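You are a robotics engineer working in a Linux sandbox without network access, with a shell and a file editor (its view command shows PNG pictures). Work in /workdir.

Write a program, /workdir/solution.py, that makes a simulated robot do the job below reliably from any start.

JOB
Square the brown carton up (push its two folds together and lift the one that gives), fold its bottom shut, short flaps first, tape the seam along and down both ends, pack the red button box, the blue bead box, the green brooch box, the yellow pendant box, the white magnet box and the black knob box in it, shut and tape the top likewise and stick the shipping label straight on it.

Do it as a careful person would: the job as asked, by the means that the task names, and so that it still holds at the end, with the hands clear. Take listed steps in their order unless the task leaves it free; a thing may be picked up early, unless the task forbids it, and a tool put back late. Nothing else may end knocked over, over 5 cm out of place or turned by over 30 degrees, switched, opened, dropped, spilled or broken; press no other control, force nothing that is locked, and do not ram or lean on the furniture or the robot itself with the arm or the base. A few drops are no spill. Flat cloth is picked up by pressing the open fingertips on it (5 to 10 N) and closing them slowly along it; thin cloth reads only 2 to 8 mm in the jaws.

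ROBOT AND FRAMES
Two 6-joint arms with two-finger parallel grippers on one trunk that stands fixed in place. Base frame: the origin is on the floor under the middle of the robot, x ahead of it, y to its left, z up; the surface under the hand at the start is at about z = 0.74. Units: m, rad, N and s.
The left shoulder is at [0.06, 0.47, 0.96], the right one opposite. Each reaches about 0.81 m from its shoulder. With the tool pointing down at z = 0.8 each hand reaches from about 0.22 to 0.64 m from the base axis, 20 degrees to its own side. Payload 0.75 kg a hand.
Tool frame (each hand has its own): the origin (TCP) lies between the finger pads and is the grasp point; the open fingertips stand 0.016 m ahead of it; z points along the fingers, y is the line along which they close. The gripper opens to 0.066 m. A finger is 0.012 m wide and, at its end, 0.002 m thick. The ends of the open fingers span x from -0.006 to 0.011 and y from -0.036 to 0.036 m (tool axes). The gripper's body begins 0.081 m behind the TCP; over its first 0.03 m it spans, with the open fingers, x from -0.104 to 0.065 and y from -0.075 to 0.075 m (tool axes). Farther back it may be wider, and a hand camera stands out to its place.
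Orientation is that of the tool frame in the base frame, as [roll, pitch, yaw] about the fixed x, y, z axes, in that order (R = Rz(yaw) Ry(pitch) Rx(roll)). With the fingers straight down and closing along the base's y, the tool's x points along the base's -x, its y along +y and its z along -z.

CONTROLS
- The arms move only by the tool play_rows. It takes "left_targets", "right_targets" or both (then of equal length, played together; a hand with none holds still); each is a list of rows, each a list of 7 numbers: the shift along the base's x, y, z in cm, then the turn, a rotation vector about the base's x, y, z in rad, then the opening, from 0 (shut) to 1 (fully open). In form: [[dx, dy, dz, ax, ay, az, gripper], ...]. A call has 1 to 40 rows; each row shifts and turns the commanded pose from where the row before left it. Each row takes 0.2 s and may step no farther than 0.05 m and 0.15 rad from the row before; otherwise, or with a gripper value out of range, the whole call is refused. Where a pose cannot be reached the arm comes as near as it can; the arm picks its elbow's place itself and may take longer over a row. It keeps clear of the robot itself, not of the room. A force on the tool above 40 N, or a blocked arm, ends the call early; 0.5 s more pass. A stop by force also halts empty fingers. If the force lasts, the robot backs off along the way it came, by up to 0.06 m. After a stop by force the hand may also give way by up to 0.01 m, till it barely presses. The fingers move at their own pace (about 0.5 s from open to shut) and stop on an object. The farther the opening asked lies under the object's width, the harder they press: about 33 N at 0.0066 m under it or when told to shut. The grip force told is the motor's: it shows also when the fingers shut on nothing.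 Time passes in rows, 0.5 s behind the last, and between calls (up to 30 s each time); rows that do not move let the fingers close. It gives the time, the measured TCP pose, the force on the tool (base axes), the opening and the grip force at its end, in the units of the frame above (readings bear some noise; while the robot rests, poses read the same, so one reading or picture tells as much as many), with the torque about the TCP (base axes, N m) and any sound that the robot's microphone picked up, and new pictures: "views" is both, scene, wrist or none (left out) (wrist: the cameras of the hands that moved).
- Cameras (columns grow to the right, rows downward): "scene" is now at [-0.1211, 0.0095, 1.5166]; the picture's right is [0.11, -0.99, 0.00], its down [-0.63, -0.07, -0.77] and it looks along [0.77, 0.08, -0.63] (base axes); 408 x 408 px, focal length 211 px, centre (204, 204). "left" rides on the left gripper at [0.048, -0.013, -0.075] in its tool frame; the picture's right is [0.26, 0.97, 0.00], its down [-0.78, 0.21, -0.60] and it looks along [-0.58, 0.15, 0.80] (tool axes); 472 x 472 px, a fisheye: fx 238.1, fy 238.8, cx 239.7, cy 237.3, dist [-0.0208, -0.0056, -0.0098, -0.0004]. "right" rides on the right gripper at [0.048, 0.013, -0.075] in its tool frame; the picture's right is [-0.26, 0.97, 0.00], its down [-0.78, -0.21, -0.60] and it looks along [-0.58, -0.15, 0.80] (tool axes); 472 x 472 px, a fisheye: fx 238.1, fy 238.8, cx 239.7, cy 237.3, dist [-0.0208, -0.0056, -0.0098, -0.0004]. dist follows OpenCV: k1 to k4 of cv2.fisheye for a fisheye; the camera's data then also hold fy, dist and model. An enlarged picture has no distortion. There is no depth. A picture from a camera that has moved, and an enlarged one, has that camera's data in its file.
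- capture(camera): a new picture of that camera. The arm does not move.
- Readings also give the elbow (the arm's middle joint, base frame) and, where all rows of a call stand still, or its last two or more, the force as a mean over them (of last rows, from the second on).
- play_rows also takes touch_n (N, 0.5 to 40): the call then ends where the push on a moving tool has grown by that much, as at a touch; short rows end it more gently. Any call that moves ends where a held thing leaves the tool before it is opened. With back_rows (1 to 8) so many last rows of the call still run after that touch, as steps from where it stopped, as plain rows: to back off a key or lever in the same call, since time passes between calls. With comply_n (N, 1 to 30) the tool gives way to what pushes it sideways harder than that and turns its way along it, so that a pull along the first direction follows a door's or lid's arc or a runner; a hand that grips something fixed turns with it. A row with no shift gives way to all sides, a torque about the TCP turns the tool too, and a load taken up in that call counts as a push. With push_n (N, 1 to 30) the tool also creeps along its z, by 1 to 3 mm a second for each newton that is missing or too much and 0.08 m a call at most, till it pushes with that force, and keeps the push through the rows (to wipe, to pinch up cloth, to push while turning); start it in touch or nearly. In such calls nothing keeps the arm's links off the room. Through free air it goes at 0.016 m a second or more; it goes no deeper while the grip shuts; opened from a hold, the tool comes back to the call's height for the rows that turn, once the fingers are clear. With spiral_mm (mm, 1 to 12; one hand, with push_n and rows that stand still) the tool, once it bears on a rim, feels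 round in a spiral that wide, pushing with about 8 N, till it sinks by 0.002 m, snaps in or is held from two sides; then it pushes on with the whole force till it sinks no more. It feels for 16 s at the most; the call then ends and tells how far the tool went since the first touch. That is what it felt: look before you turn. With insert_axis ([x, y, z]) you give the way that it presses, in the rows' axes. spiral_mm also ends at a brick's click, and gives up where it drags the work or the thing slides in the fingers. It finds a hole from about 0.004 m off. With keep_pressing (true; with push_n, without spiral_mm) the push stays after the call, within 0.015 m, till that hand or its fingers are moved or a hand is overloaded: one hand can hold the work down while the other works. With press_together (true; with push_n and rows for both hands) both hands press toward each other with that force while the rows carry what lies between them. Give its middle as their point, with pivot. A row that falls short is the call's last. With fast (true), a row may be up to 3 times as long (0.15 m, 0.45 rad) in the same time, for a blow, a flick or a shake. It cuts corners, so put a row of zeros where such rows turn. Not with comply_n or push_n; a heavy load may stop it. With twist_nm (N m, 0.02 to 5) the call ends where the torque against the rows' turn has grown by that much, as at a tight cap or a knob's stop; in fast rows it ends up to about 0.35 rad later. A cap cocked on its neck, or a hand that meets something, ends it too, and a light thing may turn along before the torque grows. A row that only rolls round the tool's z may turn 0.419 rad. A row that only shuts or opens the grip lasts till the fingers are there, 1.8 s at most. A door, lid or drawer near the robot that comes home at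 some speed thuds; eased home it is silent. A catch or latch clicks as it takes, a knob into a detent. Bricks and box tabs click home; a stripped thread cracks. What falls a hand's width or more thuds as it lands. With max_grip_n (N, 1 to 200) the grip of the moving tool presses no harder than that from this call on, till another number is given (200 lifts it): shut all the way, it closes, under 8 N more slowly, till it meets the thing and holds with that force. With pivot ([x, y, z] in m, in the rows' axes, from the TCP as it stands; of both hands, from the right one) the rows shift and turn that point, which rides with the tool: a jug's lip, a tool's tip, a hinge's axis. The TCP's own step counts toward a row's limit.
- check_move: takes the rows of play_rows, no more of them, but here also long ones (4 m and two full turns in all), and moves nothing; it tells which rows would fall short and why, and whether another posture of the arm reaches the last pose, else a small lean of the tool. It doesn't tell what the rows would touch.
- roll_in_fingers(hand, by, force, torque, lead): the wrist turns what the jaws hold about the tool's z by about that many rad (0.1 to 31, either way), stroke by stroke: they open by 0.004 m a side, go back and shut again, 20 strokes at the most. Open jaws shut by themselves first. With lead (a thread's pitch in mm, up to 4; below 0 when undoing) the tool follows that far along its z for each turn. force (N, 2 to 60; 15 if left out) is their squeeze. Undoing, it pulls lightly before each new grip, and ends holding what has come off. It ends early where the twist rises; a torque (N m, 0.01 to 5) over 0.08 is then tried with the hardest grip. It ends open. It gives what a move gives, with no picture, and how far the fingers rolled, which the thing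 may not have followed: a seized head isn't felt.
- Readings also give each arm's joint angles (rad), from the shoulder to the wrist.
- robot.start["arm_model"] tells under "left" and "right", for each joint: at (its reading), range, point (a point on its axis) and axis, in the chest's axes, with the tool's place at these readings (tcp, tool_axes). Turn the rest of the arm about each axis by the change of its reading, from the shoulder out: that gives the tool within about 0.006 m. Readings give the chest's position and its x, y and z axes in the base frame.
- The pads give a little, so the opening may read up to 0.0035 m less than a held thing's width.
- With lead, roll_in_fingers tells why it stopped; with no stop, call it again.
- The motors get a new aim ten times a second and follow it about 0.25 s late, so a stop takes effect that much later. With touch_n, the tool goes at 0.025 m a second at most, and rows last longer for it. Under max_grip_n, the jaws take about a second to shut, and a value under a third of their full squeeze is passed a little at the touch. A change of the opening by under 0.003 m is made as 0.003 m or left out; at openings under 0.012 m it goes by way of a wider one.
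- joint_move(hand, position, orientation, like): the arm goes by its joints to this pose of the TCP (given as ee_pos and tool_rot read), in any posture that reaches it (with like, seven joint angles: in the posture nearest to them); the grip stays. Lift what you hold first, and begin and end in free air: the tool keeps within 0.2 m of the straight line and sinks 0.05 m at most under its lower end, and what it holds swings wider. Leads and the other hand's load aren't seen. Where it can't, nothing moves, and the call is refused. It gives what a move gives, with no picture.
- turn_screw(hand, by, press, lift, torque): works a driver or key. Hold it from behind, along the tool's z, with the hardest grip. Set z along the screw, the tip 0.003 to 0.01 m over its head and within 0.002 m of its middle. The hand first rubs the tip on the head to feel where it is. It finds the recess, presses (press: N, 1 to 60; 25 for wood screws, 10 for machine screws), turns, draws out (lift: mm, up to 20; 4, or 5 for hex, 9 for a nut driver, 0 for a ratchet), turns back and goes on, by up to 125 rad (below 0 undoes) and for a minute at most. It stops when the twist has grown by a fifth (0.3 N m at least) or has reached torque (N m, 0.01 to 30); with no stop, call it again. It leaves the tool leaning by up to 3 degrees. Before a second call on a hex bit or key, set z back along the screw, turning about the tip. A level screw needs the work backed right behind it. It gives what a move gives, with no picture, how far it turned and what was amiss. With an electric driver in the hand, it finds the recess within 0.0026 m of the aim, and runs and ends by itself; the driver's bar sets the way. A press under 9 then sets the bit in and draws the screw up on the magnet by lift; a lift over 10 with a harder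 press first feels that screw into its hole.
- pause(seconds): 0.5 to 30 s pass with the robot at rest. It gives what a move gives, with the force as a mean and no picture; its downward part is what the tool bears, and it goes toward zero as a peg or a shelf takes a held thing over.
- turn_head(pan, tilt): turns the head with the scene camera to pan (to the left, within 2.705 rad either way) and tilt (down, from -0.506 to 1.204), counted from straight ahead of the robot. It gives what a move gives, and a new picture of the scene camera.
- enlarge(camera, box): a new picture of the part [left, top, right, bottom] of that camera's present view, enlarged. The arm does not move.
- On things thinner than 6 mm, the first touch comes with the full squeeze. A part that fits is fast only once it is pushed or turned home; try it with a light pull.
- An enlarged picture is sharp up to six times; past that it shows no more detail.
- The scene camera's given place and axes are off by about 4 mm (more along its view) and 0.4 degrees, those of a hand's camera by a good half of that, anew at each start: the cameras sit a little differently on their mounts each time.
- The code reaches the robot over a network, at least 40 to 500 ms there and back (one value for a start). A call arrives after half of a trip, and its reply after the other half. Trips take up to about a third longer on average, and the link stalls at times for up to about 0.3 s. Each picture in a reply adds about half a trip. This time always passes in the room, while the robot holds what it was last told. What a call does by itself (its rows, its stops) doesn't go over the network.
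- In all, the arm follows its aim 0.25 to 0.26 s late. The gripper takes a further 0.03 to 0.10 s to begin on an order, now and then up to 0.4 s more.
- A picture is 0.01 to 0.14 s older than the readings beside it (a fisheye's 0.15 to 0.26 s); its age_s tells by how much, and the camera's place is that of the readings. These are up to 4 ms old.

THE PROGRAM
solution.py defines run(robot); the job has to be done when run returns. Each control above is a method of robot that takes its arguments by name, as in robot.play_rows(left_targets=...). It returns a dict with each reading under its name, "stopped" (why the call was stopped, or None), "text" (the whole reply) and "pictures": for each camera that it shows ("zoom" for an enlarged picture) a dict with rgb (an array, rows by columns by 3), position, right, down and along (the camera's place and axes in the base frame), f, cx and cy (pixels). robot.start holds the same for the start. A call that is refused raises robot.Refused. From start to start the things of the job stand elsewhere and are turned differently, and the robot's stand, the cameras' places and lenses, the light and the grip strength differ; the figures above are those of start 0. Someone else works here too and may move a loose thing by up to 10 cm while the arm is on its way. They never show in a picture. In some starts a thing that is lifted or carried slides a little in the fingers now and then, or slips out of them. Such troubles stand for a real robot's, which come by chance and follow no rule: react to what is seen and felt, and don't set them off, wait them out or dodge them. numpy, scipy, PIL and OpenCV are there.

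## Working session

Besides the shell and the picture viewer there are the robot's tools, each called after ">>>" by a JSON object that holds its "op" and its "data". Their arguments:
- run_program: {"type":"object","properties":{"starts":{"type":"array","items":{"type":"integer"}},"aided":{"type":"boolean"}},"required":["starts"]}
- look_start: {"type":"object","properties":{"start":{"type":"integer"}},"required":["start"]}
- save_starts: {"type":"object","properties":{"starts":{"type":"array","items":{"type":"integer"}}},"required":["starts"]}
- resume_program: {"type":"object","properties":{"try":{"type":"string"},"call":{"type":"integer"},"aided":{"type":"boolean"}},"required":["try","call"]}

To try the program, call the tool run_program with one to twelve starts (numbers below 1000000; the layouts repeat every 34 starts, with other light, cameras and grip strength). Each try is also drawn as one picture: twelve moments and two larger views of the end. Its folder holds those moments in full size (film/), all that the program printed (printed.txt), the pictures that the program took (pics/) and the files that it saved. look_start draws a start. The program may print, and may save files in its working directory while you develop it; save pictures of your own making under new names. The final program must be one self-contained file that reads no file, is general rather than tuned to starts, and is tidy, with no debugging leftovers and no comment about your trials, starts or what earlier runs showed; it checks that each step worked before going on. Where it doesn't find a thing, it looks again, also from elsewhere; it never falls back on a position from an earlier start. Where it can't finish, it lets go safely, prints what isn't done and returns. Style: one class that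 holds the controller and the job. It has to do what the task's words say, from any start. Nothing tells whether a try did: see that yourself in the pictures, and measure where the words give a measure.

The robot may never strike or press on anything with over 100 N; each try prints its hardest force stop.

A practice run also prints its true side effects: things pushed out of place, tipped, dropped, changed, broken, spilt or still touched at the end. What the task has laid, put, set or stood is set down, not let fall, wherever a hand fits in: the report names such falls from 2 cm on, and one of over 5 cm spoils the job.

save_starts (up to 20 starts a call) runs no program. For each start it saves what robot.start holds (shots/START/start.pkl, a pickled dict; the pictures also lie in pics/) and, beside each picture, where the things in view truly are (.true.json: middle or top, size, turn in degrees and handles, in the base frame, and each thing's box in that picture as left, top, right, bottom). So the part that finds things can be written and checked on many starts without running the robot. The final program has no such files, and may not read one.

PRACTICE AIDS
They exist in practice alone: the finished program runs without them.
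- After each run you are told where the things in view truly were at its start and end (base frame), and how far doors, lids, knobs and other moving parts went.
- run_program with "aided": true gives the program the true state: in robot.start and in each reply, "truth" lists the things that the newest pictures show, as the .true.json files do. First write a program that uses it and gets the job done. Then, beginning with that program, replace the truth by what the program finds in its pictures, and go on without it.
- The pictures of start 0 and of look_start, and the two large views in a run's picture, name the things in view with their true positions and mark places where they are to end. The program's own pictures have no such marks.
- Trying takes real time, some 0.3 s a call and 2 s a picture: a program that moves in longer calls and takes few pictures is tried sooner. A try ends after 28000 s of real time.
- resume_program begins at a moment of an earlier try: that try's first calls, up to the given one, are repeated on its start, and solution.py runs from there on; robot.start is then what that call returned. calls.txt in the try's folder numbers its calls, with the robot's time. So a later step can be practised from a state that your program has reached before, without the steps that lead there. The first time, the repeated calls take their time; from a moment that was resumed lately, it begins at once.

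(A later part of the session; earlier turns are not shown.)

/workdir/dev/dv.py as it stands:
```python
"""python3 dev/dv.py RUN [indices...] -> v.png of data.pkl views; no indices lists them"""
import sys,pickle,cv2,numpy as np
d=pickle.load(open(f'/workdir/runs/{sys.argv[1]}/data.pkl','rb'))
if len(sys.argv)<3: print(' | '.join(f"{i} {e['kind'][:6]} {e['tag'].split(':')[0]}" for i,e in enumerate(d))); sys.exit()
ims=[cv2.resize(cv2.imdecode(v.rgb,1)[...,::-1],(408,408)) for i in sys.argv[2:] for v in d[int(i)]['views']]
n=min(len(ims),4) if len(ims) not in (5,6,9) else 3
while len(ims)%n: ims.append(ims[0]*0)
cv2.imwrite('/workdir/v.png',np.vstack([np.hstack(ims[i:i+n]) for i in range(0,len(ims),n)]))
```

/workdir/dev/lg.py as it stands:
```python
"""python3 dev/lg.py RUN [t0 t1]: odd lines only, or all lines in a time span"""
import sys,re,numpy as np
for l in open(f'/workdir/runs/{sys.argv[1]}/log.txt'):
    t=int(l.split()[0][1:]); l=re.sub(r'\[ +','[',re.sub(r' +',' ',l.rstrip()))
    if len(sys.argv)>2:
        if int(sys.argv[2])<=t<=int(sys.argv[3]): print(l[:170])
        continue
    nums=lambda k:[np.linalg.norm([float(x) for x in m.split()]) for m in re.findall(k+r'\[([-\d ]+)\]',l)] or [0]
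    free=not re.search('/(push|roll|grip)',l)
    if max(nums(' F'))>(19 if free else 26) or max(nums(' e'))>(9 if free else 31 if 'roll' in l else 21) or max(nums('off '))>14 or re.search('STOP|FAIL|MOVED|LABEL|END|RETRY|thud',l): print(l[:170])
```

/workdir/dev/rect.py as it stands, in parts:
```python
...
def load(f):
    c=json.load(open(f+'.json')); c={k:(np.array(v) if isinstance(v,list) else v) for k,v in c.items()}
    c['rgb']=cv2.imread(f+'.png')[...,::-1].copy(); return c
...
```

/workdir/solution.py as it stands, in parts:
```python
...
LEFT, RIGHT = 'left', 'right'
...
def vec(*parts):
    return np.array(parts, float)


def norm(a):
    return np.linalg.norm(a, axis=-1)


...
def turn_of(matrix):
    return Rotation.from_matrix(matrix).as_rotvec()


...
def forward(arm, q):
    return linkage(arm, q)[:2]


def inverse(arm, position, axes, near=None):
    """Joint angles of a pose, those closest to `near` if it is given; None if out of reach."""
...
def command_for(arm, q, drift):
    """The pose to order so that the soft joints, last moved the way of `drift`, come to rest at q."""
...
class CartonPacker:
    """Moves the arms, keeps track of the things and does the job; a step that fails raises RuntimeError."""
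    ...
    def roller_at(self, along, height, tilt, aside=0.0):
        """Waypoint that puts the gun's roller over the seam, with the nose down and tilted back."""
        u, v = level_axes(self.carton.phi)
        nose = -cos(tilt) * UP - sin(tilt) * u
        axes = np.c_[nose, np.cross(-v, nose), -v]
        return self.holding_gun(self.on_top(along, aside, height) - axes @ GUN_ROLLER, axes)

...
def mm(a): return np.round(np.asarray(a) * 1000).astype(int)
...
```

>>> {"op": "run_program", "data": {"starts": [19,6,0,15,13,18], "aided": true}}

```text
start 19: the program ran to its end; ended at 896 s after 431 calls; force stops 0; side effects: none; picture: runs/075_start19/film.png
truly, at the start (base frame, m): brown carton middle [0.439, 0.149, 0.742], turned -77.0 degrees; red button box middle [0.351, 0.43, 0.769], turned -81.0 degrees; brown carton inside top [0.398, 0.14, 0.818], turned -77.0 degrees; blue bead box middle [0.361, 0.337, 0.769], turned -88.0 degrees; green brooch box middle [0.44, 0.441, 0.769], turned -83.0 degrees; yellow pendant box middle [0.451, 0.347, 0.769], turned -81.0 degrees; white magnet box middle [0.53, 0.451, 0.769], turned -88.0 degrees; black knob box middle [0.54, 0.357, 0.769], turned -83.0 degrees; shipping label middle [0.428, -0.343, 0.827], turned -91.0 degrees; brown carton back bottom flap middle [0.388, -0.016, 0.751], turned to 0.0 degrees (shut 90.0, open 0.0); brown carton back wall middle [0.472, 0.003, 0.751], turned to 178.0 degrees (shut 90.0, open 0.0); brown carton front bottom flap middle [0.355, 0.13, 0.742], turned to 0.0 degrees (shut 90.0, open 0.0); brown carton left bottom flap middle [0.352, 0.16, 0.748], turned to 0.0 degrees (shut 90.0, open 0.0); brown carton left wall middle [0.432, 0.179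, 0.748], turned to 2.0 degrees (shut 90.0, open 0.0); red tape gun middle [0.435, -0.195, 0.781], turned -1.0 degrees; brown carton back top flap middle [0.556, 0.022, 0.751], turned to 0.0 degrees (shut 90.0, open 0.0)
truly, at the end (base frame, m): brown carton middle [0.451, 0.084, 0.79], turned -26.0 degrees; black knob box middle [0.404, -0.019, 0.76], turned -115.0 degrees; shipping label middle [0.405, -0.019, 0.84], turned -120.0 degrees; label feeder middle [0.453, -0.344, 0.789], turned -91.0 degrees; red tape gun middle [0.44, -0.199, 0.781], turned -1.0 degrees; tape board middle [0.434, -0.271, 0.746], turned -91.0 degrees; brown carton back top flap middle [0.404, -0.021, 0.838], turned to 90.3 degrees (shut 90.0, open 0.0); order board middle [0.446, 0.394, 0.746], turned -84.0 degrees; brown carton front top flap middle [0.435, 0.049, 0.838], turned to 90.2 degrees (shut 90.0, open 0.0); brown carton left top flap middle [0.358, 0.044, 0.834], turned to 90.0 degrees (shut 90.0, open 0.0); brown carton back wall middle [0.387, -0.056, 0.79], turned to 91.0 degrees (shut 90.0, open 0.0); brown carton right top flap middle [0.481, -0.016, 0.834], turned to 90.0 degrees (shut 90.0, open 0.0); brown carton left wall middle [0.323, 0.06, 0.79], turned to 89.0 degrees (shut 90.0, open 0.0); brown carton right wall middle [0.516, -0.032, 0.79], turned to 89.0 degrees (shut 90.0, open 0.0)
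truly, parts that move: brown carton back bottom flap turns from 90 (shut) to 0 (open) degrees: 0 at the start, -7.3 to 90.3 on the way, 90 at the end; brown carton back wall turns from 90 (shut) to 0 (open) degrees: 178 at the start, 45 to 178 on the way, 91 at the end; brown carton front bottom flap turns from 90 (shut) to 0 (open) degrees: 0 at the start, -5.7 to 90.3 on the way, 90 at the end; brown carton left bottom flap turns from 90 (shut) to 0 (open) degrees: 0 at the start, 0 to 113.7 on the way, 89.7 at the end; brown carton left wall turns from 90 (shut) to 0 (open) degrees: 2 at the start, 2 to 135 on the way, 89 at the end; brown carton back top flap turns from 90 (shut) to 0 (open) degrees: 0 at the start, -71.8 to 90.4 on the way, 90.3 at the end; brown carton left top flap turns from 90 (shut) to 0 (open) degrees: 0 at the start, 0 to 111.3 on the way, 90 at the end; brown carton front top flap turns from 90 (shut) to 0 (open) degrees: 0 at the start, -71.3 to 90.3 on the way, 90.2 at the end
t895 LABEL [ -1 -36  -2] -4.478332305849875 0
t895 END upr [419  14] phi154 th91 f[90 90 90 90] tilt[1 1 1] age0 real 1338

start 6: the program ran to its end; ended at 284 s after 156 calls; force stops 0; side effects: tape gun is still touched; carton back bottom is still touched; carton front bottom is still touched; picture: runs/075_start6/film.png
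truly, at the start (base frame, m): brown carton middle [0.447, 0.056, 0.742], turned -103.0 degrees; red button box middle [0.396, 0.338, 0.769], turned -82.0 degrees; brown carton inside top [0.406, 0.065, 0.818], turned -103.0 degrees; blue bead box middle [0.404, 0.244, 0.769], turned -89.0 degrees; green brooch box middle [0.485, 0.346, 0.769], turned -84.0 degrees; yellow pendant box middle [0.494, 0.252, 0.769], turned -82.0 degrees; white magnet box middle [0.575, 0.354, 0.769], turned -89.0 degrees; black knob box middle [0.583, 0.26, 0.769], turned -84.0 degrees; shipping label middle [0.483, -0.435, 0.827], turned -91.0 degrees; brown carton back bottom flap middle [0.329, -0.071, 0.751], turned to 0.0 degrees (shut 90.0, open 0.0); brown carton back wall middle [0.413, -0.09, 0.751], turned to 178.0 degrees (shut 90.0, open 0.0); order board middle [0.489, 0.299, 0.746], turned -85.0 degrees; brown carton front bottom flap middle [0.363, 0.075, 0.742], turned to 0.0 degrees (shut 90.0, open 0.0); brown carton left bottom flap middle [0.374, 0.104, 0.748], turned to 0.0 degrees (shut 90.0, open 0.0); brown carton back top flap middle [0.497, -0.11, 0.751], turned to 0.0 degrees (shut 90.0, open 0.0); brown carton left wall middle [0.454, 0.085, 0.748], turned to 2.0 degrees (shut 90.0, open 0.0)
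truly, at the end (base frame, m): brown carton middle [0.377, -0.028, 0.864], turned -28.0 degrees; red button box middle [0.396, 0.338, 0.769], turned -82.0 degrees; brown carton inside top [0.412, 0.04, 0.906], turned -28.0 degrees; blue bead box middle [0.404, 0.244, 0.769], turned -89.0 degrees; green brooch box middle [0.485, 0.346, 0.769], turned -84.0 degrees; yellow pendant box middle [0.494, 0.252, 0.769], turned -82.0 degrees; white magnet box middle [0.575, 0.354, 0.769], turned -89.0 degrees; black knob box middle [0.583, 0.26, 0.769], turned -84.0 degrees; shipping label middle [0.483, -0.435, 0.827], turned -91.0 degrees; brown carton left bottom flap middle [0.352, 0.071, 0.908], turned to 89.6 degrees (shut 90.0, open 0.0); red tape gun middle [0.578, -0.055, 0.949], turned 180.0 degrees; brown carton left wall middle [0.319, 0.09, 0.864], turned to 88.8 degrees (shut 90.0, open 0.0); brown carton back bottom flap middle [0.433, 0.073, 0.912], turned to 89.5 degrees (shut 90.0, open 0.0); brown carton front bottom flap middle [0.394, 0.006, 0.913], turned to 88.0 degrees (shut 90.0, open 0.0); brown carton back wall middle [0.451, 0.107, 0.864], turned to 91.2 degrees (shut 90.0, open 0.0); brown carton right bottom flap middle [0.475, 0.008, 0.908], turned to 89.7 degrees (shut 90.0, open 0.0)
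truly, parts that move: brown carton back bottom flap turns from 90 (shut) to 0 (open) degrees: 0 at the start, -9.9 to 90.1 on the way, 89.5 at the end; brown carton back wall turns from 90 (shut) to 0 (open) degrees: 178 at the start, 45 to 178 on the way, 91.2 at the end; brown carton front bottom flap turns from 90 (shut) to 0 (open) degrees: 0 at the start, -5 to 88.9 on the way, 88 at the end; brown carton left bottom flap turns from 90 (shut) to 0 (open) degrees: 0 at the start, 0 to 109.4 on the way, 89.6 at the end; brown carton back top flap turns from 90 (shut) to 0 (open) degrees: 0 at the start, -0.3 to 0.2 on the way, -0.3 at the end; brown carton left wall turns from 90 (shut) to 0 (open) degrees: 2 at the start, 2 to 135 on the way, 88.8 at the end; brown carton left top flap turns from 90 (shut) to 0 (open) degrees: 0 at the start, 0 to 0 on the way, 0 at the end; brown carton front top flap turns from 90 (shut) to 0 (open) degrees: 0 at the start, -0.3 to 4.5 on the way, 1.1 at the end
t284 STOP lay_tape:1040/roll stopped in row 7 (right hand): the arm was blocked; the commanded pose is now the measured one
t284 FAILED 8 RuntimeError('stopped in row 7 (right hand): the arm was blocked; the commanded pose is now the measured one') ['lay_tape:1040', 'roll:1032', 'push:529', 'move:526'] inv [413  40] phi152 th89 f[46 88 51 88] tilt[1 1 1] age14

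start 0: the program ran to its end; ended at 719 s after 385 calls; force stops 0; side effects: tape gun is still touched; carton back top is still touched; carton front top is still touched; picture: runs/075_start0/film.png
truly, at the start (base frame, m): red button box middle [0.393, 0.474, 0.769], turned -82.0 degrees; brown carton inside top [0.462, 0.195, 0.818], turned -105.0 degrees; blue bead box middle [0.402, 0.381, 0.769], turned -89.0 degrees; green brooch box middle [0.483, 0.483, 0.769], turned -84.0 degrees; yellow pendant box middle [0.492, 0.389, 0.769], turned -82.0 degrees; white magnet box middle [0.572, 0.491, 0.769], turned -89.0 degrees; black knob box middle [0.581, 0.398, 0.769], turned -84.0 degrees; shipping label middle [0.493, -0.32, 0.827], turned -87.0 degrees; brown carton back bottom flap middle [0.381, 0.062, 0.751], turned to 0.0 degrees (shut 90.0, open 0.0); brown carton back wall middle [0.464, 0.039, 0.751], turned to 178.0 degrees (shut 90.0, open 0.0); brown carton front bottom flap middle [0.419, 0.206, 0.742], turned to 0.0 degrees (shut 90.0, open 0.0); brown carton left bottom flap middle [0.431, 0.234, 0.748], turned to 0.0 degrees (shut 90.0, open 0.0); order board middle [0.487, 0.436, 0.746], turned -85.0 degrees; brown carton back top flap middle [0.548, 0.017, 0.751], turned to 0.0 degrees (shut 90.0, open 0.0); brown carton left wall middle [0.511, 0.213, 0.748], turned to 2.0 degrees (shut 90.0, open 0.0); red tape gun middle [0.49, -0.173, 0.781], turned 3.0 degrees
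truly, at the end (base frame, m): brown carton middle [0.442, 0.103, 0.79], turned -28.0 degrees; black knob box middle [0.394, 0.004, 0.76], turned -118.0 degrees; shipping label middle [0.493, -0.32, 0.827], turned -87.0 degrees; brown carton left top flap middle [0.347, 0.067, 0.834], turned to 89.7 degrees (shut 90.0, open 0.0); red tape gun middle [0.571, -0.059, 0.887], turned 174.0 degrees; brown carton left wall middle [0.313, 0.084, 0.79], turned to 88.9 degrees (shut 90.0, open 0.0); brown carton back top flap middle [0.391, -0.001, 0.839], turned to 88.3 degrees (shut 90.0, open 0.0); brown carton front top flap middle [0.424, 0.069, 0.838], turned to 90.0 degrees (shut 90.0, open 0.0); brown carton back wall middle [0.373, -0.035, 0.79], turned to 91.1 degrees (shut 90.0, open 0.0); brown carton right top flap middle [0.468, 0.002, 0.834], turned to 89.7 degrees (shut 90.0, open 0.0); brown carton right wall middle [0.502, -0.015, 0.79], turned to 88.9 degrees (shut 90.0, open 0.0); carton leaflet middle [0.785, 0.11, 0.873], turned -88.0 degrees; tape board middle [0.495, -0.248, 0.746], turned -87.0 degrees; label feeder middle [0.519, -0.319, 0.789], turned -87.0 degrees; order board middle [0.487, 0.436, 0.746], turned -85.0 degrees
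truly, parts that move: brown carton back bottom flap turns from 90 (shut) to 0 (open) degrees: 0 at the start, -7.5 to 90.3 on the way, 90 at the end; brown carton back wall turns from 90 (shut) to 0 (open) degrees: 178 at the start, 45 to 178 on the way, 91.1 at the end; brown carton front bottom flap turns from 90 (shut) to 0 (open) degrees: 0 at the start, -5.1 to 90.3 on the way, 90 at the end; brown carton left bottom flap turns from 90 (shut) to 0 (open) degrees: 0 at the start, 0 to 109.7 on the way, 89.7 at the end; brown carton back top flap turns from 90 (shut) to 0 (open) degrees: 0 at the start, -68.8 to 88.8 on the way, 88.3 at the end; brown carton left wall turns from 90 (shut) to 0 (open) degrees: 2 at the start, 2 to 135 on the way, 88.9 at the end; brown carton left top flap turns from 90 (shut) to 0 (open) degrees: 0 at the start, 0 to 106.4 on the way, 89.7 at the end; brown carton front top flap turns from 90 (shut) to 0 (open) degrees: 0 at the start, -70.1 to 90.3 on the way, 90 at the end
t719 STOP lay_tape:1040/roll stopped in row 8 (right hand): the arm was blocked; the commanded pose is now the measured one
t719 FAILED 23 RuntimeError('stopped in row 8 (right hand): the arm was blocked; the commanded pose is now the measured one') ['lay_tape:1040', 'roll:1032', 'push:529', 'move:526'] upr [407  34] phi152 th91 f[42 88 52 87] tilt[1 1 1] age14

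start 15: the program ran to its end; ended at 196 s after 95 calls; force stops 0; side effects: carton back bottom is still touched; picture: runs/075_start15/film.png
truly, at the start (base frame, m): brown carton middle [0.42, 0.195, 0.742], turned -104.0 degrees; red button box middle [0.373, 0.4, 0.769], turned 2.0 degrees; brown carton inside top [0.379, 0.206, 0.818], turned -104.0 degrees; blue bead box middle [0.467, 0.4, 0.769], turned -5.0 degrees; green brooch box middle [0.373, 0.49, 0.769], turned 0.0 degrees; yellow pendant box middle [0.467, 0.49, 0.769], turned 2.0 degrees; white magnet box middle [0.374, 0.58, 0.769], turned -5.0 degrees; black knob box middle [0.468, 0.58, 0.769], turned 0.0 degrees; shipping label middle [0.479, -0.375, 0.827], turned -88.0 degrees; brown carton back bottom flap middle [0.299, 0.071, 0.751], turned to 0.0 degrees (shut 90.0, open 0.0); brown carton back wall middle [0.383, 0.05, 0.751], turned to 178.0 degrees (shut 90.0, open 0.0); brown carton back top flap middle [0.467, 0.029, 0.751], turned to 0.0 degrees (shut 90.0, open 0.0); brown carton front bottom flap middle [0.336, 0.217, 0.742], turned to 0.0 degrees (shut 90.0, open 0.0); brown carton left bottom flap middle [0.348, 0.245, 0.748], turned to 0.0 degrees (shut 90.0, open 0.0); order board middle [0.42, 0.49, 0.746], turned -1.0 degrees; brown carton left wall middle [0.428, 0.224, 0.748], turned to 2.0 degrees (shut 90.0, open 0.0)
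truly, at the end (base frame, m): brown carton middle [0.295, -0.005, 0.869], turned -91.0 degrees; red button box middle [0.373, 0.4, 0.769], turned 2.0 degrees; brown carton inside top [0.371, -0.008, 0.912], turned -91.0 degrees; blue bead box middle [0.467, 0.4, 0.769], turned -5.0 degrees; green brooch box middle [0.373, 0.49, 0.769], turned 0.0 degrees; yellow pendant box middle [0.467, 0.49, 0.769], turned 2.0 degrees; white magnet box middle [0.374, 0.58, 0.769], turned -5.0 degrees; black knob box middle [0.468, 0.58, 0.769], turned 0.0 degrees; shipping label middle [0.479, -0.375, 0.827], turned -88.0 degrees; brown carton back bottom flap middle [0.449, 0.01, 0.958], turned to -4.1 degrees (shut 90.0, open 0.0); brown carton left bottom flap middle [0.372, 0.106, 0.958], turned to 1.5 degrees (shut 90.0, open 0.0); brown carton back wall middle [0.447, 0.014, 0.872], turned to 81.9 degrees (shut 90.0, open 0.0); brown carton right bottom flap middle [0.369, -0.106, 0.947], turned to -0.0 degrees (shut 90.0, open 0.0); brown carton right wall middle [0.37, -0.102, 0.865], turned to 98.1 degrees (shut 90.0, open 0.0); brown carton front bottom flap middle [0.292, -0.009, 0.955], turned to -2.7 degrees (shut 90.0, open 0.0); brown carton left wall middle [0.373, 0.112, 0.876], turned to 98.1 degrees (shut 90.0, open 0.0)
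truly, parts that move: brown carton back bottom flap turns from 90 (shut) to 0 (open) degrees: 0 at the start, -8.4 to 0.4 on the way, -4.1 at the end; brown carton back wall turns from 90 (shut) to 0 (open) degrees: 178 at the start, 45 to 178 on the way, 81.9 at the end; brown carton back top flap turns from 90 (shut) to 0 (open) degrees: 0 at the start, 0 to 1.4 on the way, 1.4 at the end; brown carton front bottom flap turns from 90 (shut) to 0 (open) degrees: 0 at the start, -9.4 to 0.2 on the way, -2.7 at the end; brown carton left bottom flap turns from 90 (shut) to 0 (open) degrees: 0 at the start, 0 to 1.5 on the way, 1.5 at the end; brown carton left wall turns from 90 (shut) to 0 (open) degrees: 2 at the start, 2 to 135 on the way, 98.1 at the end; brown carton left top flap turns from 90 (shut) to 0 (open) degrees: 0 at the start, 0 to 0 on the way, 0 at the end; brown carton front top flap turns from 90 (shut) to 0 (open) degrees: 0 at the start, 0 to 0 on the way, 0 at the end
t194 FAILED 5 RuntimeError('the left flap does not fold') ['fold_flaps:854', 'crease_left_flap:846'] inv [371   3] phi89 th98 f[-3  2 -4  0] tilt[ 1  3 13] age0

start 13: the program ran to its end; ended at 772 s after 416 calls; force stops 0; side effects: none; picture: runs/075_start13/film.png
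truly, at the start (base frame, m): brown carton middle [0.387, 0.061, 0.742], turned -72.0 degrees; red button box middle [0.388, 0.477, 0.769], turned -176.0 degrees; brown carton inside top [0.347, 0.048, 0.818], turned -72.0 degrees; blue bead box middle [0.294, 0.475, 0.769], turned 177.0 degrees; green brooch box middle [0.389, 0.387, 0.769], turned -178.0 degrees; yellow pendant box middle [0.295, 0.385, 0.769], turned -176.0 degrees; white magnet box middle [0.391, 0.297, 0.769], turned 177.0 degrees; black knob box middle [0.297, 0.295, 0.769], turned -178.0 degrees; shipping label middle [0.396, -0.475, 0.827], turned -94.0 degrees; brown carton front bottom flap middle [0.305, 0.035, 0.742], turned to 0.0 degrees (shut 90.0, open 0.0); brown carton left bottom flap middle [0.299, 0.065, 0.748], turned to 0.0 degrees (shut 90.0, open 0.0); brown carton left wall middle [0.378, 0.09, 0.748], turned to 2.0 degrees (shut 90.0, open 0.0); brown carton back bottom flap middle [0.35, -0.108, 0.751], turned to 0.0 degrees (shut 90.0, open 0.0); brown carton back wall middle [0.432, -0.082, 0.751], turned to 178.0 degrees (shut 90.0, open 0.0); brown carton left top flap middle [0.457, 0.115, 0.748], turned to 0.0 degrees (shut 90.0, open 0.0); brown carton front top flap middle [0.469, 0.087, 0.742], turned to 0.0 degrees (shut 90.0, open 0.0)
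truly, at the end (base frame, m): brown carton middle [0.455, 0.08, 0.79], turned -28.0 degrees; black knob box middle [0.404, -0.021, 0.76], turned 152.0 degrees; shipping label middle [0.413, -0.012, 0.84], turned -117.0 degrees; red tape gun middle [0.409, -0.343, 0.781], turned -5.0 degrees; order board middle [0.342, 0.386, 0.746], turned -179.0 degrees; brown carton back top flap middle [0.403, -0.023, 0.838], turned to 90.3 degrees (shut 90.0, open 0.0); brown carton back wall middle [0.385, -0.057, 0.79], turned to 90.9 degrees (shut 90.0, open 0.0); brown carton left top flap middle [0.359, 0.044, 0.834], turned to 90.0 degrees (shut 90.0, open 0.0); brown carton front top flap middle [0.437, 0.046, 0.838], turned to 90.2 degrees (shut 90.0, open 0.0); brown carton right top flap middle [0.48, -0.021, 0.834], turned to 90.0 degrees (shut 90.0, open 0.0); tape board middle [0.406, -0.404, 0.746], turned -94.0 degrees; brown carton left wall middle [0.325, 0.061, 0.79], turned to 89.1 degrees (shut 90.0, open 0.0); label feeder middle [0.422, -0.477, 0.789], turned -94.0 degrees; brown carton right wall middle [0.514, -0.039, 0.79], turned to 89.1 degrees (shut 90.0, open 0.0); orange t-shirt middle [0.609, 0.521, 0.775], its own corners (two of the hem, then the upper outer ends) [[0.529, 0.526, 0.742], [0.606, 0.545, 0.741], [0.626, 0.421, 0.741], [0.549, 0.593, 0.743]], the middle of its top edge [0.702, 0.469, 0.742], 18% lying open
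truly, parts that move: brown carton front bottom flap turns from 90 (shut) to 0 (open) degrees: 0 at the start, -4.7 to 90.3 on the way, 90 at the end; brown carton left bottom flap turns from 90 (shut) to 0 (open) degrees: 0 at the start, 0 to 109.2 on the way, 89.7 at the end; brown carton left wall turns from 90 (shut) to 0 (open) degrees: 2 at the start, 2 to 135 on the way, 89.1 at the end; brown carton back bottom flap turns from 90 (shut) to 0 (open) degrees: 0 at the start, -7.8 to 90.3 on the way, 90 at the end; brown carton back wall turns from 90 (shut) to 0 (open) degrees: 178 at the start, 45 to 178 on the way, 90.9 at the end; brown carton left top flap turns from 90 (shut) to 0 (open) degrees: 0 at the start, 0 to 105.2 on the way, 90 at the end; brown carton front top flap turns from 90 (shut) to 0 (open) degrees: 0 at the start, -67.8 to 90.3 on the way, 90.2 at the end; brown carton back top flap turns from 90 (shut) to 0 (open) degrees: 0 at the start, -62.3 to 90.3 on the way, 90.3 at the end
t772 LABEL [ -5 -24  -2] 0.808401319412468 0
t772 END upr [420  12] phi152 th91 f[90 90 90 90] tilt[1 1 1] age0 real 1209

start 18: the program ran to its end; ended at 410 s after 216 calls; force stops 1, the hardest at 52 N; side effects: button box is still touched; picture: runs/075_start18/film.png
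truly, at the start (base frame, m): brown carton middle [0.39, -0.022, 0.742], turned -69.0 degrees; red button box middle [0.359, 0.305, 0.769], turned -88.0 degrees; brown carton inside top [0.351, -0.037, 0.818], turned -69.0 degrees; blue bead box middle [0.357, 0.211, 0.769], turned -95.0 degrees; green brooch box middle [0.449, 0.304, 0.769], turned -90.0 degrees; yellow pendant box middle [0.447, 0.21, 0.769], turned -88.0 degrees; white magnet box middle [0.538, 0.302, 0.769], turned -95.0 degrees; black knob box middle [0.537, 0.208, 0.769], turned -90.0 degrees; shipping label middle [0.449, -0.525, 0.827], turned -85.0 degrees; brown carton left bottom flap middle [0.302, -0.023, 0.748], turned to 0.0 degrees (shut 90.0, open 0.0); brown carton front bottom flap middle [0.31, -0.053, 0.742], turned to 0.0 degrees (shut 90.0, open 0.0); brown carton left wall middle [0.38, 0.006, 0.748], turned to 2.0 degrees (shut 90.0, open 0.0); brown carton back bottom flap middle [0.363, -0.193, 0.751], turned to 0.0 degrees (shut 90.0, open 0.0); brown carton back wall middle [0.443, -0.162, 0.751], turned to 178.0 degrees (shut 90.0, open 0.0); brown carton left top flap middle [0.457, 0.035, 0.748], turned to 0.0 degrees (shut 90.0, open 0.0); brown carton front top flap middle [0.471, 0.008, 0.742], turned to 0.0 degrees (shut 90.0, open 0.0)
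truly, at the end (base frame, m): brown carton middle [0.454, 0.024, 0.79], turned -95.0 degrees; red button box middle [0.36, 0.302, 0.77], turned -87.0 degrees; brown carton inside top [0.378, 0.03, 0.748], turned -95.0 degrees; blue bead box middle [0.357, 0.211, 0.769], turned -95.0 degrees; green brooch box middle [0.449, 0.304, 0.769], turned -90.0 degrees; yellow pendant box middle [0.447, 0.21, 0.769], turned -88.0 degrees; white magnet box middle [0.538, 0.302, 0.769], turned -95.0 degrees; black knob box middle [0.537, 0.208, 0.769], turned -90.0 degrees; shipping label middle [0.449, -0.525, 0.827], turned -85.0 degrees; order board middle [0.448, 0.256, 0.746], turned -91.0 degrees; brown carton left wall middle [0.387, 0.135, 0.79], turned to 88.8 degrees (shut 90.0, open 0.0); brown carton left top flap middle [0.387, 0.135, 0.872], turned to 0.3 degrees (shut 90.0, open 0.0); brown carton left bottom flap middle [0.384, 0.097, 0.746], turned to 89.9 degrees (shut 90.0, open 0.0); brown carton right top flap middle [0.369, -0.078, 0.872], turned to -0.4 degrees (shut 90.0, open 0.0); brown carton back wall middle [0.301, 0.034, 0.79], turned to 91.2 degrees (shut 90.0, open 0.0); brown carton back bottom flap middle [0.339, 0.031, 0.742], turned to 90.2 degrees (shut 90.0, open 0.0)
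truly, parts that move: brown carton left bottom flap turns from 90 (shut) to 0 (open) degrees: 0 at the start, 0 to 111.2 on the way, 89.9 at the end; brown carton front bottom flap turns from 90 (shut) to 0 (open) degrees: 0 at the start, -2.5 to 90.3 on the way, 90.2 at the end; brown carton left wall turns from 90 (shut) to 0 (open) degrees: 2 at the start, 2 to 135 on the way, 88.8 at the end; brown carton back bottom flap turns from 90 (shut) to 0 (open) degrees: 0 at the start, -9.2 to 90.3 on the way, 90.2 at the end; brown carton back wall turns from 90 (shut) to 0 (open) degrees: 178 at the start, 45 to 178 on the way, 91.2 at the end; brown carton left top flap turns from 90 (shut) to 0 (open) degrees: 0 at the start, 0 to 0.3 on the way, 0.3 at the end; brown carton front top flap turns from 90 (shut) to 0 (open) degrees: 0 at the start, -67.4 to 1.7 on the way, -32.3 at the end; brown carton back top flap turns from 90 (shut) to 0 (open) degrees: 0 at the start, -69.5 to 1.3 on the way, -33.5 at the end
t410 STOP pick_box:1127/move stopped in row 3 (left hand): the force on the tool passed its limit at 52 N (the readings are from after the stop); the commanded pose is now the mea
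t410 FAILED 13 RuntimeError('stopped in row 3 (left hand): the force on the tool passed its limit at 52 N (the readings are from after the stop); the commanded pose is now the measured one') ['<lambda>:1240', 'pack_box:1152', 'pick_box:1127', 'move:526'] upr [378  29] phi85 th91 f[-34   0 -33   0] tilt[0 1 1] age3
```

```bash
cd /workdir; python3 dev/lg.py 075_start6 255 290; echo; python3 dev/lg.py 075_start0 700 720; echo; python3 dev/lg.py 075_start15 168 200; echo; python3 dev/lg.py 075_start18 398 411; grep -h HELD runs/075_*/log.txt | cut -c1-90
```

```text
t256 fetch_gun:960/travel r[482 -240 1119] e[2 -2 -1] F[1 1 -8] w21.8 roller[-158 -216 26] q5 0.71
t256 HELD [30 -18 24] beta 38.4 twist 0.6 was [36 -17 8]
t259 settle_gun:976/travel r[399 -26 1188] e[-1 4 -2] F[7 10 0] w21.8 roller[8 -26 97] q5 0.55
t261 settle_gun:977/travel l[477 53 1088] e[-3 1 -2] F[-10 5 -4] w0.0
t264 settle_gun:978/push l[440 -10 1092] e[6 3 2] F[-5 8 -3] w0.0
t266 settle_gun:979/move l[479 52 1090] e[0 1 0] F[-11 6 -4] w0.0
t268 settle_gun:980/travel r[481 -240 1122] e[1 -2 2] F[1 0 1] w21.8 roller[-163 -169 33] q5 0.71
t268 HELD [31 -19 18] beta 28.6 twist 0.8 was [30 -18 24]
t268 == 8 lay_tape real 449
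t270 lay_tape:1035/approach_carton r[564 -117 1115] e[1 1 -1] F[-11 -4 -8] w21.8 roller[-150 -68 30] q5 0.87
t270 LOOK lay_tape:1035/approach_carton inv [413 40] phi152 th89 f[46 88 51 88] tilt[1 1 1] age0 off [0 0]
t270 HELD [29 -19 18] beta 28.9 twist 0.1 was [31 -19 18]
t275 hold_top:1020/travel l[346 75 1009] e[2 -1 0] F[5 -8 2]
t276 hold_top:1021/arrive l[342 77 990] e[-2 0 2] F[2 -2 3]
t277 hold_top:1021/arrive l[344 77 986] e[0 1 -3] F[-1 1 1]
t279 hold_top:1022/push l[348 72 932] e[4 -5 14] F[-4 1 17]
t281 lay_tape:1039/arrive r[580 -51 1039] e[-4 1 0] F[-10 -6 -5] w21.8 roller[-135 0 -45] q5 0.71
t282 lay_tape:1039/arrive r[586 -53 1038] e[2 -1 0] F[-13 -6 -6] w21.8 roller[-141 -2 -46] q5 0.73
t284 lay_tape:1040/roll r[568 -46 985] e[28 -18 -54] F[-4 -3 -4] w21.8 roller[-121 -15 -98] q5 0.65
t284 STOP lay_tape:1040/roll stopped in row 7 (right hand): the arm was blocked; the commanded pose is now the measured one
t284 FAILED 8 RuntimeError('stopped in row 7 (right hand): the arm was blocked; the commanded pose is now the measured one') ['lay_tape:1040', 'roll:1032', 'push:529', 'm

t700 settle_gun:979/move l[478 54 1090] e[-1 2 0] F[-11 5 -4] w0.0
t702 settle_gun:980/travel r[479 -168 1118] e[-1 -1 -2] F[9 4 -2] w21.8 roller[-131 -82 104] q5 0.54
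t702 HELD [41 -16 13] beta 35.7 twist -0.7 was [38 -16 21]
t702 == 23 lay_tape real 1013
t705 lay_tape:1035/approach_carton r[568 -114 1048] e[1 0 1] F[-11 -4 -7] w21.8 roller[-151 -69 31] q5 0.87
t705 LOOK lay_tape:1035/approach_carton upr [407 34] phi152 th91 f[42 88 52 87] tilt[1 1 1] age0 off [0 0]
t705 HELD [42 -17 14] beta 35.7 twist -0.5 was [41 -16 13]
t710 hold_top:1020/travel l[339 70 938] e[0 -1 2] F[4 -6 0]
t711 hold_top:1021/arrive l[338 70 914] e[-1 0 -2] F[2 -1 3]
t714 hold_top:1022/push l[342 67 858] e[3 -4 13] F[-2 1 16]
t715 lay_tape:1039/arrive r[586 -43 974] e[-2 3 0] F[-12 -7 -5] w21.8 roller[-136 1 -45] q5 0.75
t716 lay_tape:1039/arrive r[589 -49 973] e[1 -2 -1] F[-13 -7 -5] w21.8 roller[-139 -3 -46] q5 0.77
t719 lay_tape:1040/roll r[567 -39 930] e[23 -16 -44] F[-4 -2 -2] w21.8 roller[-118 -12 -88] q5 0.66 heard: rip
t719 STOP lay_tape:1040/roll stopped in row 8 (right hand): the arm was blocked; the commanded pose is now the measured one
t719 FAILED 23 RuntimeError('stopped in row 8 (right hand): the arm was blocked; the commanded pose is now the measured one') ['lay_tape:1040', 'roll:1032', 'push:529', '

t168 stand_up:787/push r[469 -25 969] e[1 2 3] F[-10 -7 -2] w2.5
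t168 LOOK stand_up:788/stand_up inv [382 22] phi90 th83 f[0 0 0 0] tilt[1 1 4] age0 off [-6 2]
t168 == 4 splay_flaps real 268
t171 splay_flaps:803/travel l[328 33 1046] e[-1 3 0] F[-5 6 -3] w0.0
t172 splay_flaps:804/arrive l[327 28 987] e[-1 -2 3] F[2 0 4] w0.0
t173 splay_flaps:804/arrive l[331 31 981] e[2 1 -3] F[-1 2 2] w0.0
t174 splay_flaps:805/push l[315 30 987] e[3 -1 3] F[10 -6 0] w0.0
t180 splay_flaps:806/push_both l[291 29 987] e[4 -1 4] F[-2 5 -1] w0.0 r[452 -24 978] e[-3 3 0] F[-3 -1 5] w2.5
t182 splay_flaps:807/move l[320 28 1051] e[1 -2 5] F[0 0 -4] w0.0
t182 LOOK splay_flaps:808/splay_flaps inv [366 21] phi91 th82 f[-3 0 -7 0] tilt[4 1 10] age0 off [-16 -1]
t182 == 5 fold_flaps real 290
t184 crease_left_flap:839/travel l[386 184 1036] e[-2 0 -3] F[7 -2 2]
t185 crease_left_flap:840/arrive l[385 176 981] e[-3 1 0] F[0 1 4]
t186 crease_left_flap:840/arrive l[390 173 982] e[2 -2 0] F[-5 2 0]
t192 crease_left_flap:841/push l[373 90 920] e[3 2 8] F[-1 6 10]
t194 crease_left_flap:843/move l[389 140 1046] e[1 2 2] F[0 -1 -4]
t194 LOOK crease_left_flap:844/crease_left_flap inv [371 3] phi89 th98 f[-3 2 -4 0] tilt[1 3 13] age0 off [5 -9]
t194 FAILED 5 RuntimeError('the left flap does not fold') ['fold_flaps:854', 'crease_left_flap:846'] inv [371 3] phi89 th98 f[-3 2 -4 0] tilt[1 3 13] age0

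t400 spread_flaps:1106/push_both l[490 25 875] e[0 -8 14] F[-5 2 8] w0.0 r[261 25 870] e[8 2 10] F[4 2 9] w0.0
t402 spread_flaps:1107/move_both l[424 35 972] e[1 1 -1] F[-1 1 -5] w0.0 r[322 20 975] e[1 -1 2] F[-1 -2 -4] w0.0
t404 step_aside:623/travel l[380 291 1018] e[0 1 -2] F[7 -3 1] w0.0 r[377 -250 1020] e[-3 0 0] F[8 4 2] w0.0
t404 LOOK spread_flaps:1110/spread_flaps upr [378 29] phi85 th91 f[-34 0 -33 0] tilt[1 0 1] age0 off [6 1]
t404 == 13 <lambda> real 632
t406 pick_box:1125/approach l[357 302 854] e[-2 -3 4] F[1 -1 4]
t406 LOOK red button box [359 305 769] 2 off [0 0 0]
t408 pick_box:1126/arrive l[359 305 815] e[0 0 0] F[2 -1 3]
t410 pick_box:1127/move l[361 303 803] e[2 -2 23] F[-1 -1 6]
t410 STOP pick_box:1127/move stopped in row 3 (left hand): the force on the tool passed its limit at 52 N (the readings are from after the stop); the commanded pose is no
t410 FAILED 13 RuntimeError('stopped in row 3 (left hand): the force on the tool passed its limit at 52 N (the readings are from after the stop); the commanded pose is no
t279   HELD [ 42 -16  12] beta 32.9 twist -0.0 was [ 40 -16   9]
t292   HELD [ 45 -17   9] beta 27.9 twist -0.7 was [ 42 -16  12]
t294   HELD [ 44 -17   9] beta 27.7 twist -0.6 was [ 45 -17   9]
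t330   HELD [ 46 -18  12] beta 26.7 twist -0.7 was [ 44 -17   9]
t691   HELD [ 38 -16  21] beta 48.6 twist -0.7 was [ 36 -16  12]
t702   HELD [ 41 -16  13] beta 35.7 twist -0.7 was [ 38 -16  21]
t705   HELD [ 42 -17  14] beta 35.7 twist -0.5 was [ 41 -16  13]
t252   HELD [ 43 -21  12] beta 28.0 twist 0.1 was [ 37 -16   8]
t254   HELD [ 42 -23  10] beta 28.0 twist 0.1 was [ 43 -21  12]
t285   HELD [ 44 -25  14] beta 28.8 twist 0.1 was [ 42 -23  10]
t621   HELD [ 37 -21  11] beta 31.7 twist -0.2 was [ 36 -15  12]
t623   HELD [ 37 -22  11] beta 31.4 twist -0.3 was [ 37 -21  11]
t658   HELD [ 38 -25  15] beta 33.6 twist 0.1 was [ 37 -22  11]
t268   HELD [ 38 -23   5] beta 19.1 twist 0.0 was [ 36 -16   5]
t271   HELD [ 37 -25   4] beta 19.2 twist -0.4 was [ 38 -23   5]
t306   HELD [ 43 -24   8] beta 18.9 twist -0.5 was [ 37 -25   4]
t284   HELD [ 43 -16  11] beta 33.4 twist -0.5 was [ 37 -17   8]
t296   HELD [ 45 -16   8] beta 28.2 twist -0.2 was [ 43 -16  11]
t299   HELD [ 43 -17   8] beta 28.0 twist -0.4 was [ 45 -16   8]
t337   HELD [ 41 -20  11] beta 28.6 twist 0.3 was [ 43 -17   8]
t720   HELD [ 42 -15  16] beta 40.4 twist 0.2 was [ 36 -16  12]
t732   HELD [ 44 -16  13] beta 35.5 twist -0.5 was [ 42 -15  16]
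t735   HELD [ 45 -16  15] beta 35.3 twist -0.4 was [ 44 -16  13]
t773   HELD [ 41 -20  19] beta 38.5 twist -0.4 was [ 45 -16  15]
t256   HELD [ 30 -18  24] beta 38.4 twist 0.6 was [ 36 -17   8]
t268   HELD [ 31 -19  18] beta 28.6 twist 0.8 was [ 30 -18  24]
t270   HELD [ 29 -19  18] beta 28.9 twist 0.1 was [ 31 -19  18]
```

```bash
cd /workdir && for r in 075_start19 075_start13 075_start0; do echo $r; grep -A2 "lay_tape:1039" runs/$r/log.txt | sed 's/  */ /g' | cut -c1-150; done; tail -5 runs/075_start6/calls.txt | cut -c1-600; python3 dev/dv.py 075_start6 | tail -c 200; python3 - <<'E'
import pickle,sys; sys.path.insert(0,'/workdir')
from solution import *
for r in ('075_start6','075_start0'):
    d=pickle.load(open(f'/workdir/runs/{r}/data.pkl','rb')); p,R=d[-1]['poses']['right']; arm=SimpleNamespace(side=-1,shoulder=vec(.06,-.47,.96))
    print(p,R[:,2],inverse(arm,p,R), norm(p-.2*R[:,2]-arm.shoulder))
E
python3 dev/dv.py 075_start6 -1
```

```text
075_start19
t311 lay_tape:1039/arrive r[ 566 -57 1048] e[0 2 1] F[-9 -6 -5] w21.8 roller[-137 2 -44] q5 0.67
t312 lay_tape:1039/arrive r[ 568 -59 1044] e[ 2 0 -2] F[11 6 -4] w21.8 roller[-140 1 -48] q5 0.66
t315 lay_tape:1040/roll r[ 531 -46 1049] e[ 9 -11 3] F[14 3 -4] w22.7 roller[-109 -3 -45] q5 0.54 heard: rip
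t318 lay_tape:1041/roll r[ 522 -37 1117] e[-2 -1 3] F[-1 1 -9] w21.8 roller[-89 -1 25] q5 0.69 heard: rip
--
t746 lay_tape:1039/arrive r[567 -65 978] e[1 2 2] F[-9 -5 -4] w21.8 roller[-138 2 -44] q5 0.66
t747 lay_tape:1039/arrive r[566 -68 970] e[-1 -1 -7] F[11 7 -6] w21.8 roller[-137 -2 -51] q5 0.66
t750 lay_tape:1040/roll r[534 -53 984] e[ 11 -10 7] F[15 5 -5] w22.4 roller[-111 -1 -40] q5 0.55 heard: rip
t753 lay_tape:1041/roll r[ 527 -43 1050] e[2 1 7] F[-1 0 -8] w21.8 roller[-92 3 28] q5 0.70 heard: rip
075_start13
t262 lay_tape:1039/arrive r[ 569 -53 1046] e[ 1 0 -1] F[-8 -4 -5] w21.7 roller[-139 1 -46] q5 0.69
t264 lay_tape:1040/roll r[ 535 -41 1049] e[ 12 -11 2] F[14 4 -4] w22.3 roller[-113 -3 -46] q5 0.58 heard: rip
t267 lay_tape:1041/roll r[ 528 -34 1119] e[ 3 -3 5] F[-3 -1 -7] w21.7 roller[-96 -1 27] q5 0.73 heard: rip, rip
--
t632 lay_tape:1039/arrive r[569 -52 968] e[-1 0 -1] F[-8 -5 -3] w21.7 roller[-136 0 -46] q5 0.65
t633 lay_tape:1039/arrive r[571 -52 968] e[ 1 0 -2] F[-7 -5 -4] w21.7 roller[-139 0 -47] q5 0.65
t636 lay_tape:1040/roll r[536 -41 974] e[ 11 -11 5] F[14 3 -6] w22.3 roller[-114 -4 -43] q5 0.54 heard: rip
t639 lay_tape:1041/roll r[ 528 -31 1042] e[1 0 5] F[ 0 1 -8] w21.7 roller[-91 1 27] q5 0.66 heard: rip
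075_start0
t305 lay_tape:1039/arrive r[ 586 -36 1047] e[-1 6 -1] F[-9 -6 -4] w21.8 roller[-135 5 -46] q5 0.76
t306 lay_tape:1039/arrive r[ 587 -44 1048] e[-1 -2 1] F[14 8 -3] w21.8 roller[-138 -3 -44] q5 0.76
t309 lay_tape:1040/roll r[ 554 -31 1048] e[ 12 -12 1] F[17 4 -3] w22.2 roller[-113 -4 -47] q5 0.63 heard: rip
t312 lay_tape:1041/roll r[ 547 -21 1111] e[ 3 -1 -3] F[-11 -8 -9] w21.8 roller[-93 0 19] q5 0.79 heard: rip
--
t715 lay_tape:1039/arrive r[586 -43 974] e[-2 3 0] F[-12 -7 -5] w21.8 roller[-136 1 -45] q5 0.75
t716 lay_tape:1039/arrive r[589 -49 973] e[ 1 -2 -1] F[-13 -7 -5] w21.8 roller[-139 -3 -46] q5 0.77
t719 lay_tape:1040/roll r[567 -39 930] e[ 23 -16 -44] F[-4 -2 -2] w21.8 roller[-118 -12 -88] q5 0.66 heard: rip
t719 STOP lay_tape:1040/roll stopped in row 8 (right hand): the arm was blocked; the commanded pose is now the measured one
152 279.3 s play_rows
153 280.9 s play_rows
154 282.0 s play_rows
155 284.0 s play_rows
156 284.2 s enlarge
n shift_carton | 14 carton crease_long_flaps | 15 carton crease_long_flaps | 16 red ta thing | 17 held find_held_gun | 18 held find_held_gun | 19 carton lay_tape | 20 held find_held_gun | 21 fail run
[ 0.568 -0.046  0.985] [ 0.329  0.774 -0.54 ] [ 0.547  0.636  1.179  0.939  0.653 -1.028] 0.5341284306279366
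[ 0.567 -0.039  0.93 ] [ 0.299  0.726 -0.619] [ 0.568  0.731  1.143  0.847  0.646 -0.981] 0.5392098498566835
```

View /workdir/v.png

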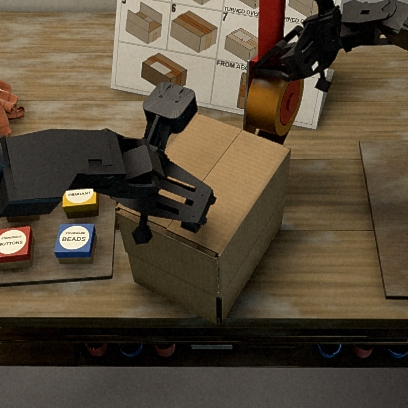

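```bash
cd /workdir && grep -l "blocked" runs/*/printed.txt | head -20; grep -h "blocked" runs/0[0-6]*/printed.txt | cut -c1-260 | head -12; cat > /tmp/t2.py <<'E'
import pickle,sys; sys.path.insert(0,'/workdir')
from solution import *
class R: start=None
for r,k in (('075_start6',8),('075_start0',23),('075_start0',8),('075_start13',8),('075_start13',23),('075_start19',8),('075_start19',23),('075_start18',8)):
    s=CartonPacker.__new__(CartonPacker); vars(s).update(pickle.load(open(f'/workdir/runs/{r}/state{k}.pkl','rb')))
    arm=s.arms[RIGHT]; out=[]
    q0=inverse(arm,*s.roller_at(-.138,-.045,-8)[:2])
    for a in (-.117,-.088):
        p,Rr,_=s.roller_at(a,-.045,-8); q=inverse(arm,p,Rr); d=np.sign(q-q0)
        c=command_for(arm,q,d); m=forward(arm,q-arm.offset); out.append(f'{mm(c[0]-m[0])} {norm(turn_of(c[1]@m[1].T)):.3f} dq{(inverse(arm,*c)-q+arm.offset).round(3)}')
    print(r,k,out[1],q.round(2),(q-q0).round(3))
E
python3 /tmp/t2.py
```

```text
runs/034_start4/printed.txt
runs/050_start4/printed.txt
runs/062_start4/printed.txt
runs/075_start0/printed.txt
runs/075_start6/printed.txt
   STOP ['stopped in row 16 (left hand): the arm was blocked (hand on something outside); the comman']
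   STOP ['stopped in row 5 (right hand): the arm was blocked; the commanded pose is now the measured']
   STOP ['stopped in row 7 (left hand): the arm was blocked; the commanded pose is now the measured ']
    [] stopped in row 7 (left hand): the arm was blocked; the commanded pose is now the measured one
075_start6 8 [-6 -2 44] 0.075 dq[ 0.004 -0.065  0.     0.018 -0.009 -0.011] [ 0.6   0.51  1.24  0.96  0.61 -0.99] [ 0.085 -0.1    0.171  0.023 -0.11  -0.013]
075_start0 23 [-3  1 46] 0.078 dq[ 0.004 -0.067  0.     0.017 -0.009 -0.01 ] [ 0.6   0.65  1.17  0.86  0.64 -0.94] [ 0.081 -0.104  0.189  0.029 -0.116 -0.016]
075_start0 8 [-7 -1 46] 0.078 dq[ 0.004 -0.066  0.     0.019 -0.01  -0.011] [ 0.6   0.57  1.13  0.93  0.65 -0.95] [ 0.082 -0.114  0.199  0.028 -0.117 -0.027]
075_start13 8 [-6 -2 42] 0.073 dq[ 0.004 -0.063  0.     0.018 -0.009 -0.011] [ 0.61  0.46  1.31  0.99  0.59 -1.03] [ 0.088 -0.094  0.157  0.02  -0.107 -0.007]
075_start13 23 [-2  1 42] 0.072 dq[ 0.004 -0.064  0.001  0.018 -0.007 -0.011] [ 0.61  0.56  1.37  1.12  0.56 -1.22] [ 0.085 -0.09   0.16   0.063 -0.104 -0.043]
075_start19 8 [-6 -1 41] 0.071 dq[ 0.004 -0.063  0.     0.017 -0.009 -0.003] [ 0.62  0.45  1.33  0.97  0.56 -1.  ] [ 0.09  -0.088  0.146  0.012 -0.106  0.004]
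075_start19 23 [-2  1 41] 0.070 dq[ 0.004 -0.064  0.001  0.016 -0.008 -0.002] [ 0.61  0.53  1.37  0.93  0.56 -1.02] [ 0.088 -0.083  0.144  0.023 -0.104  0.003]
075_start18 8 [-6 -2 42] 0.070 dq[ 0.004 -0.063  0.     0.02  -0.004 -0.012] [ 0.58  0.48  1.4   1.44  0.57 -1.48] [ 0.085 -0.098  0.166  0.098 -0.093 -0.091]
```

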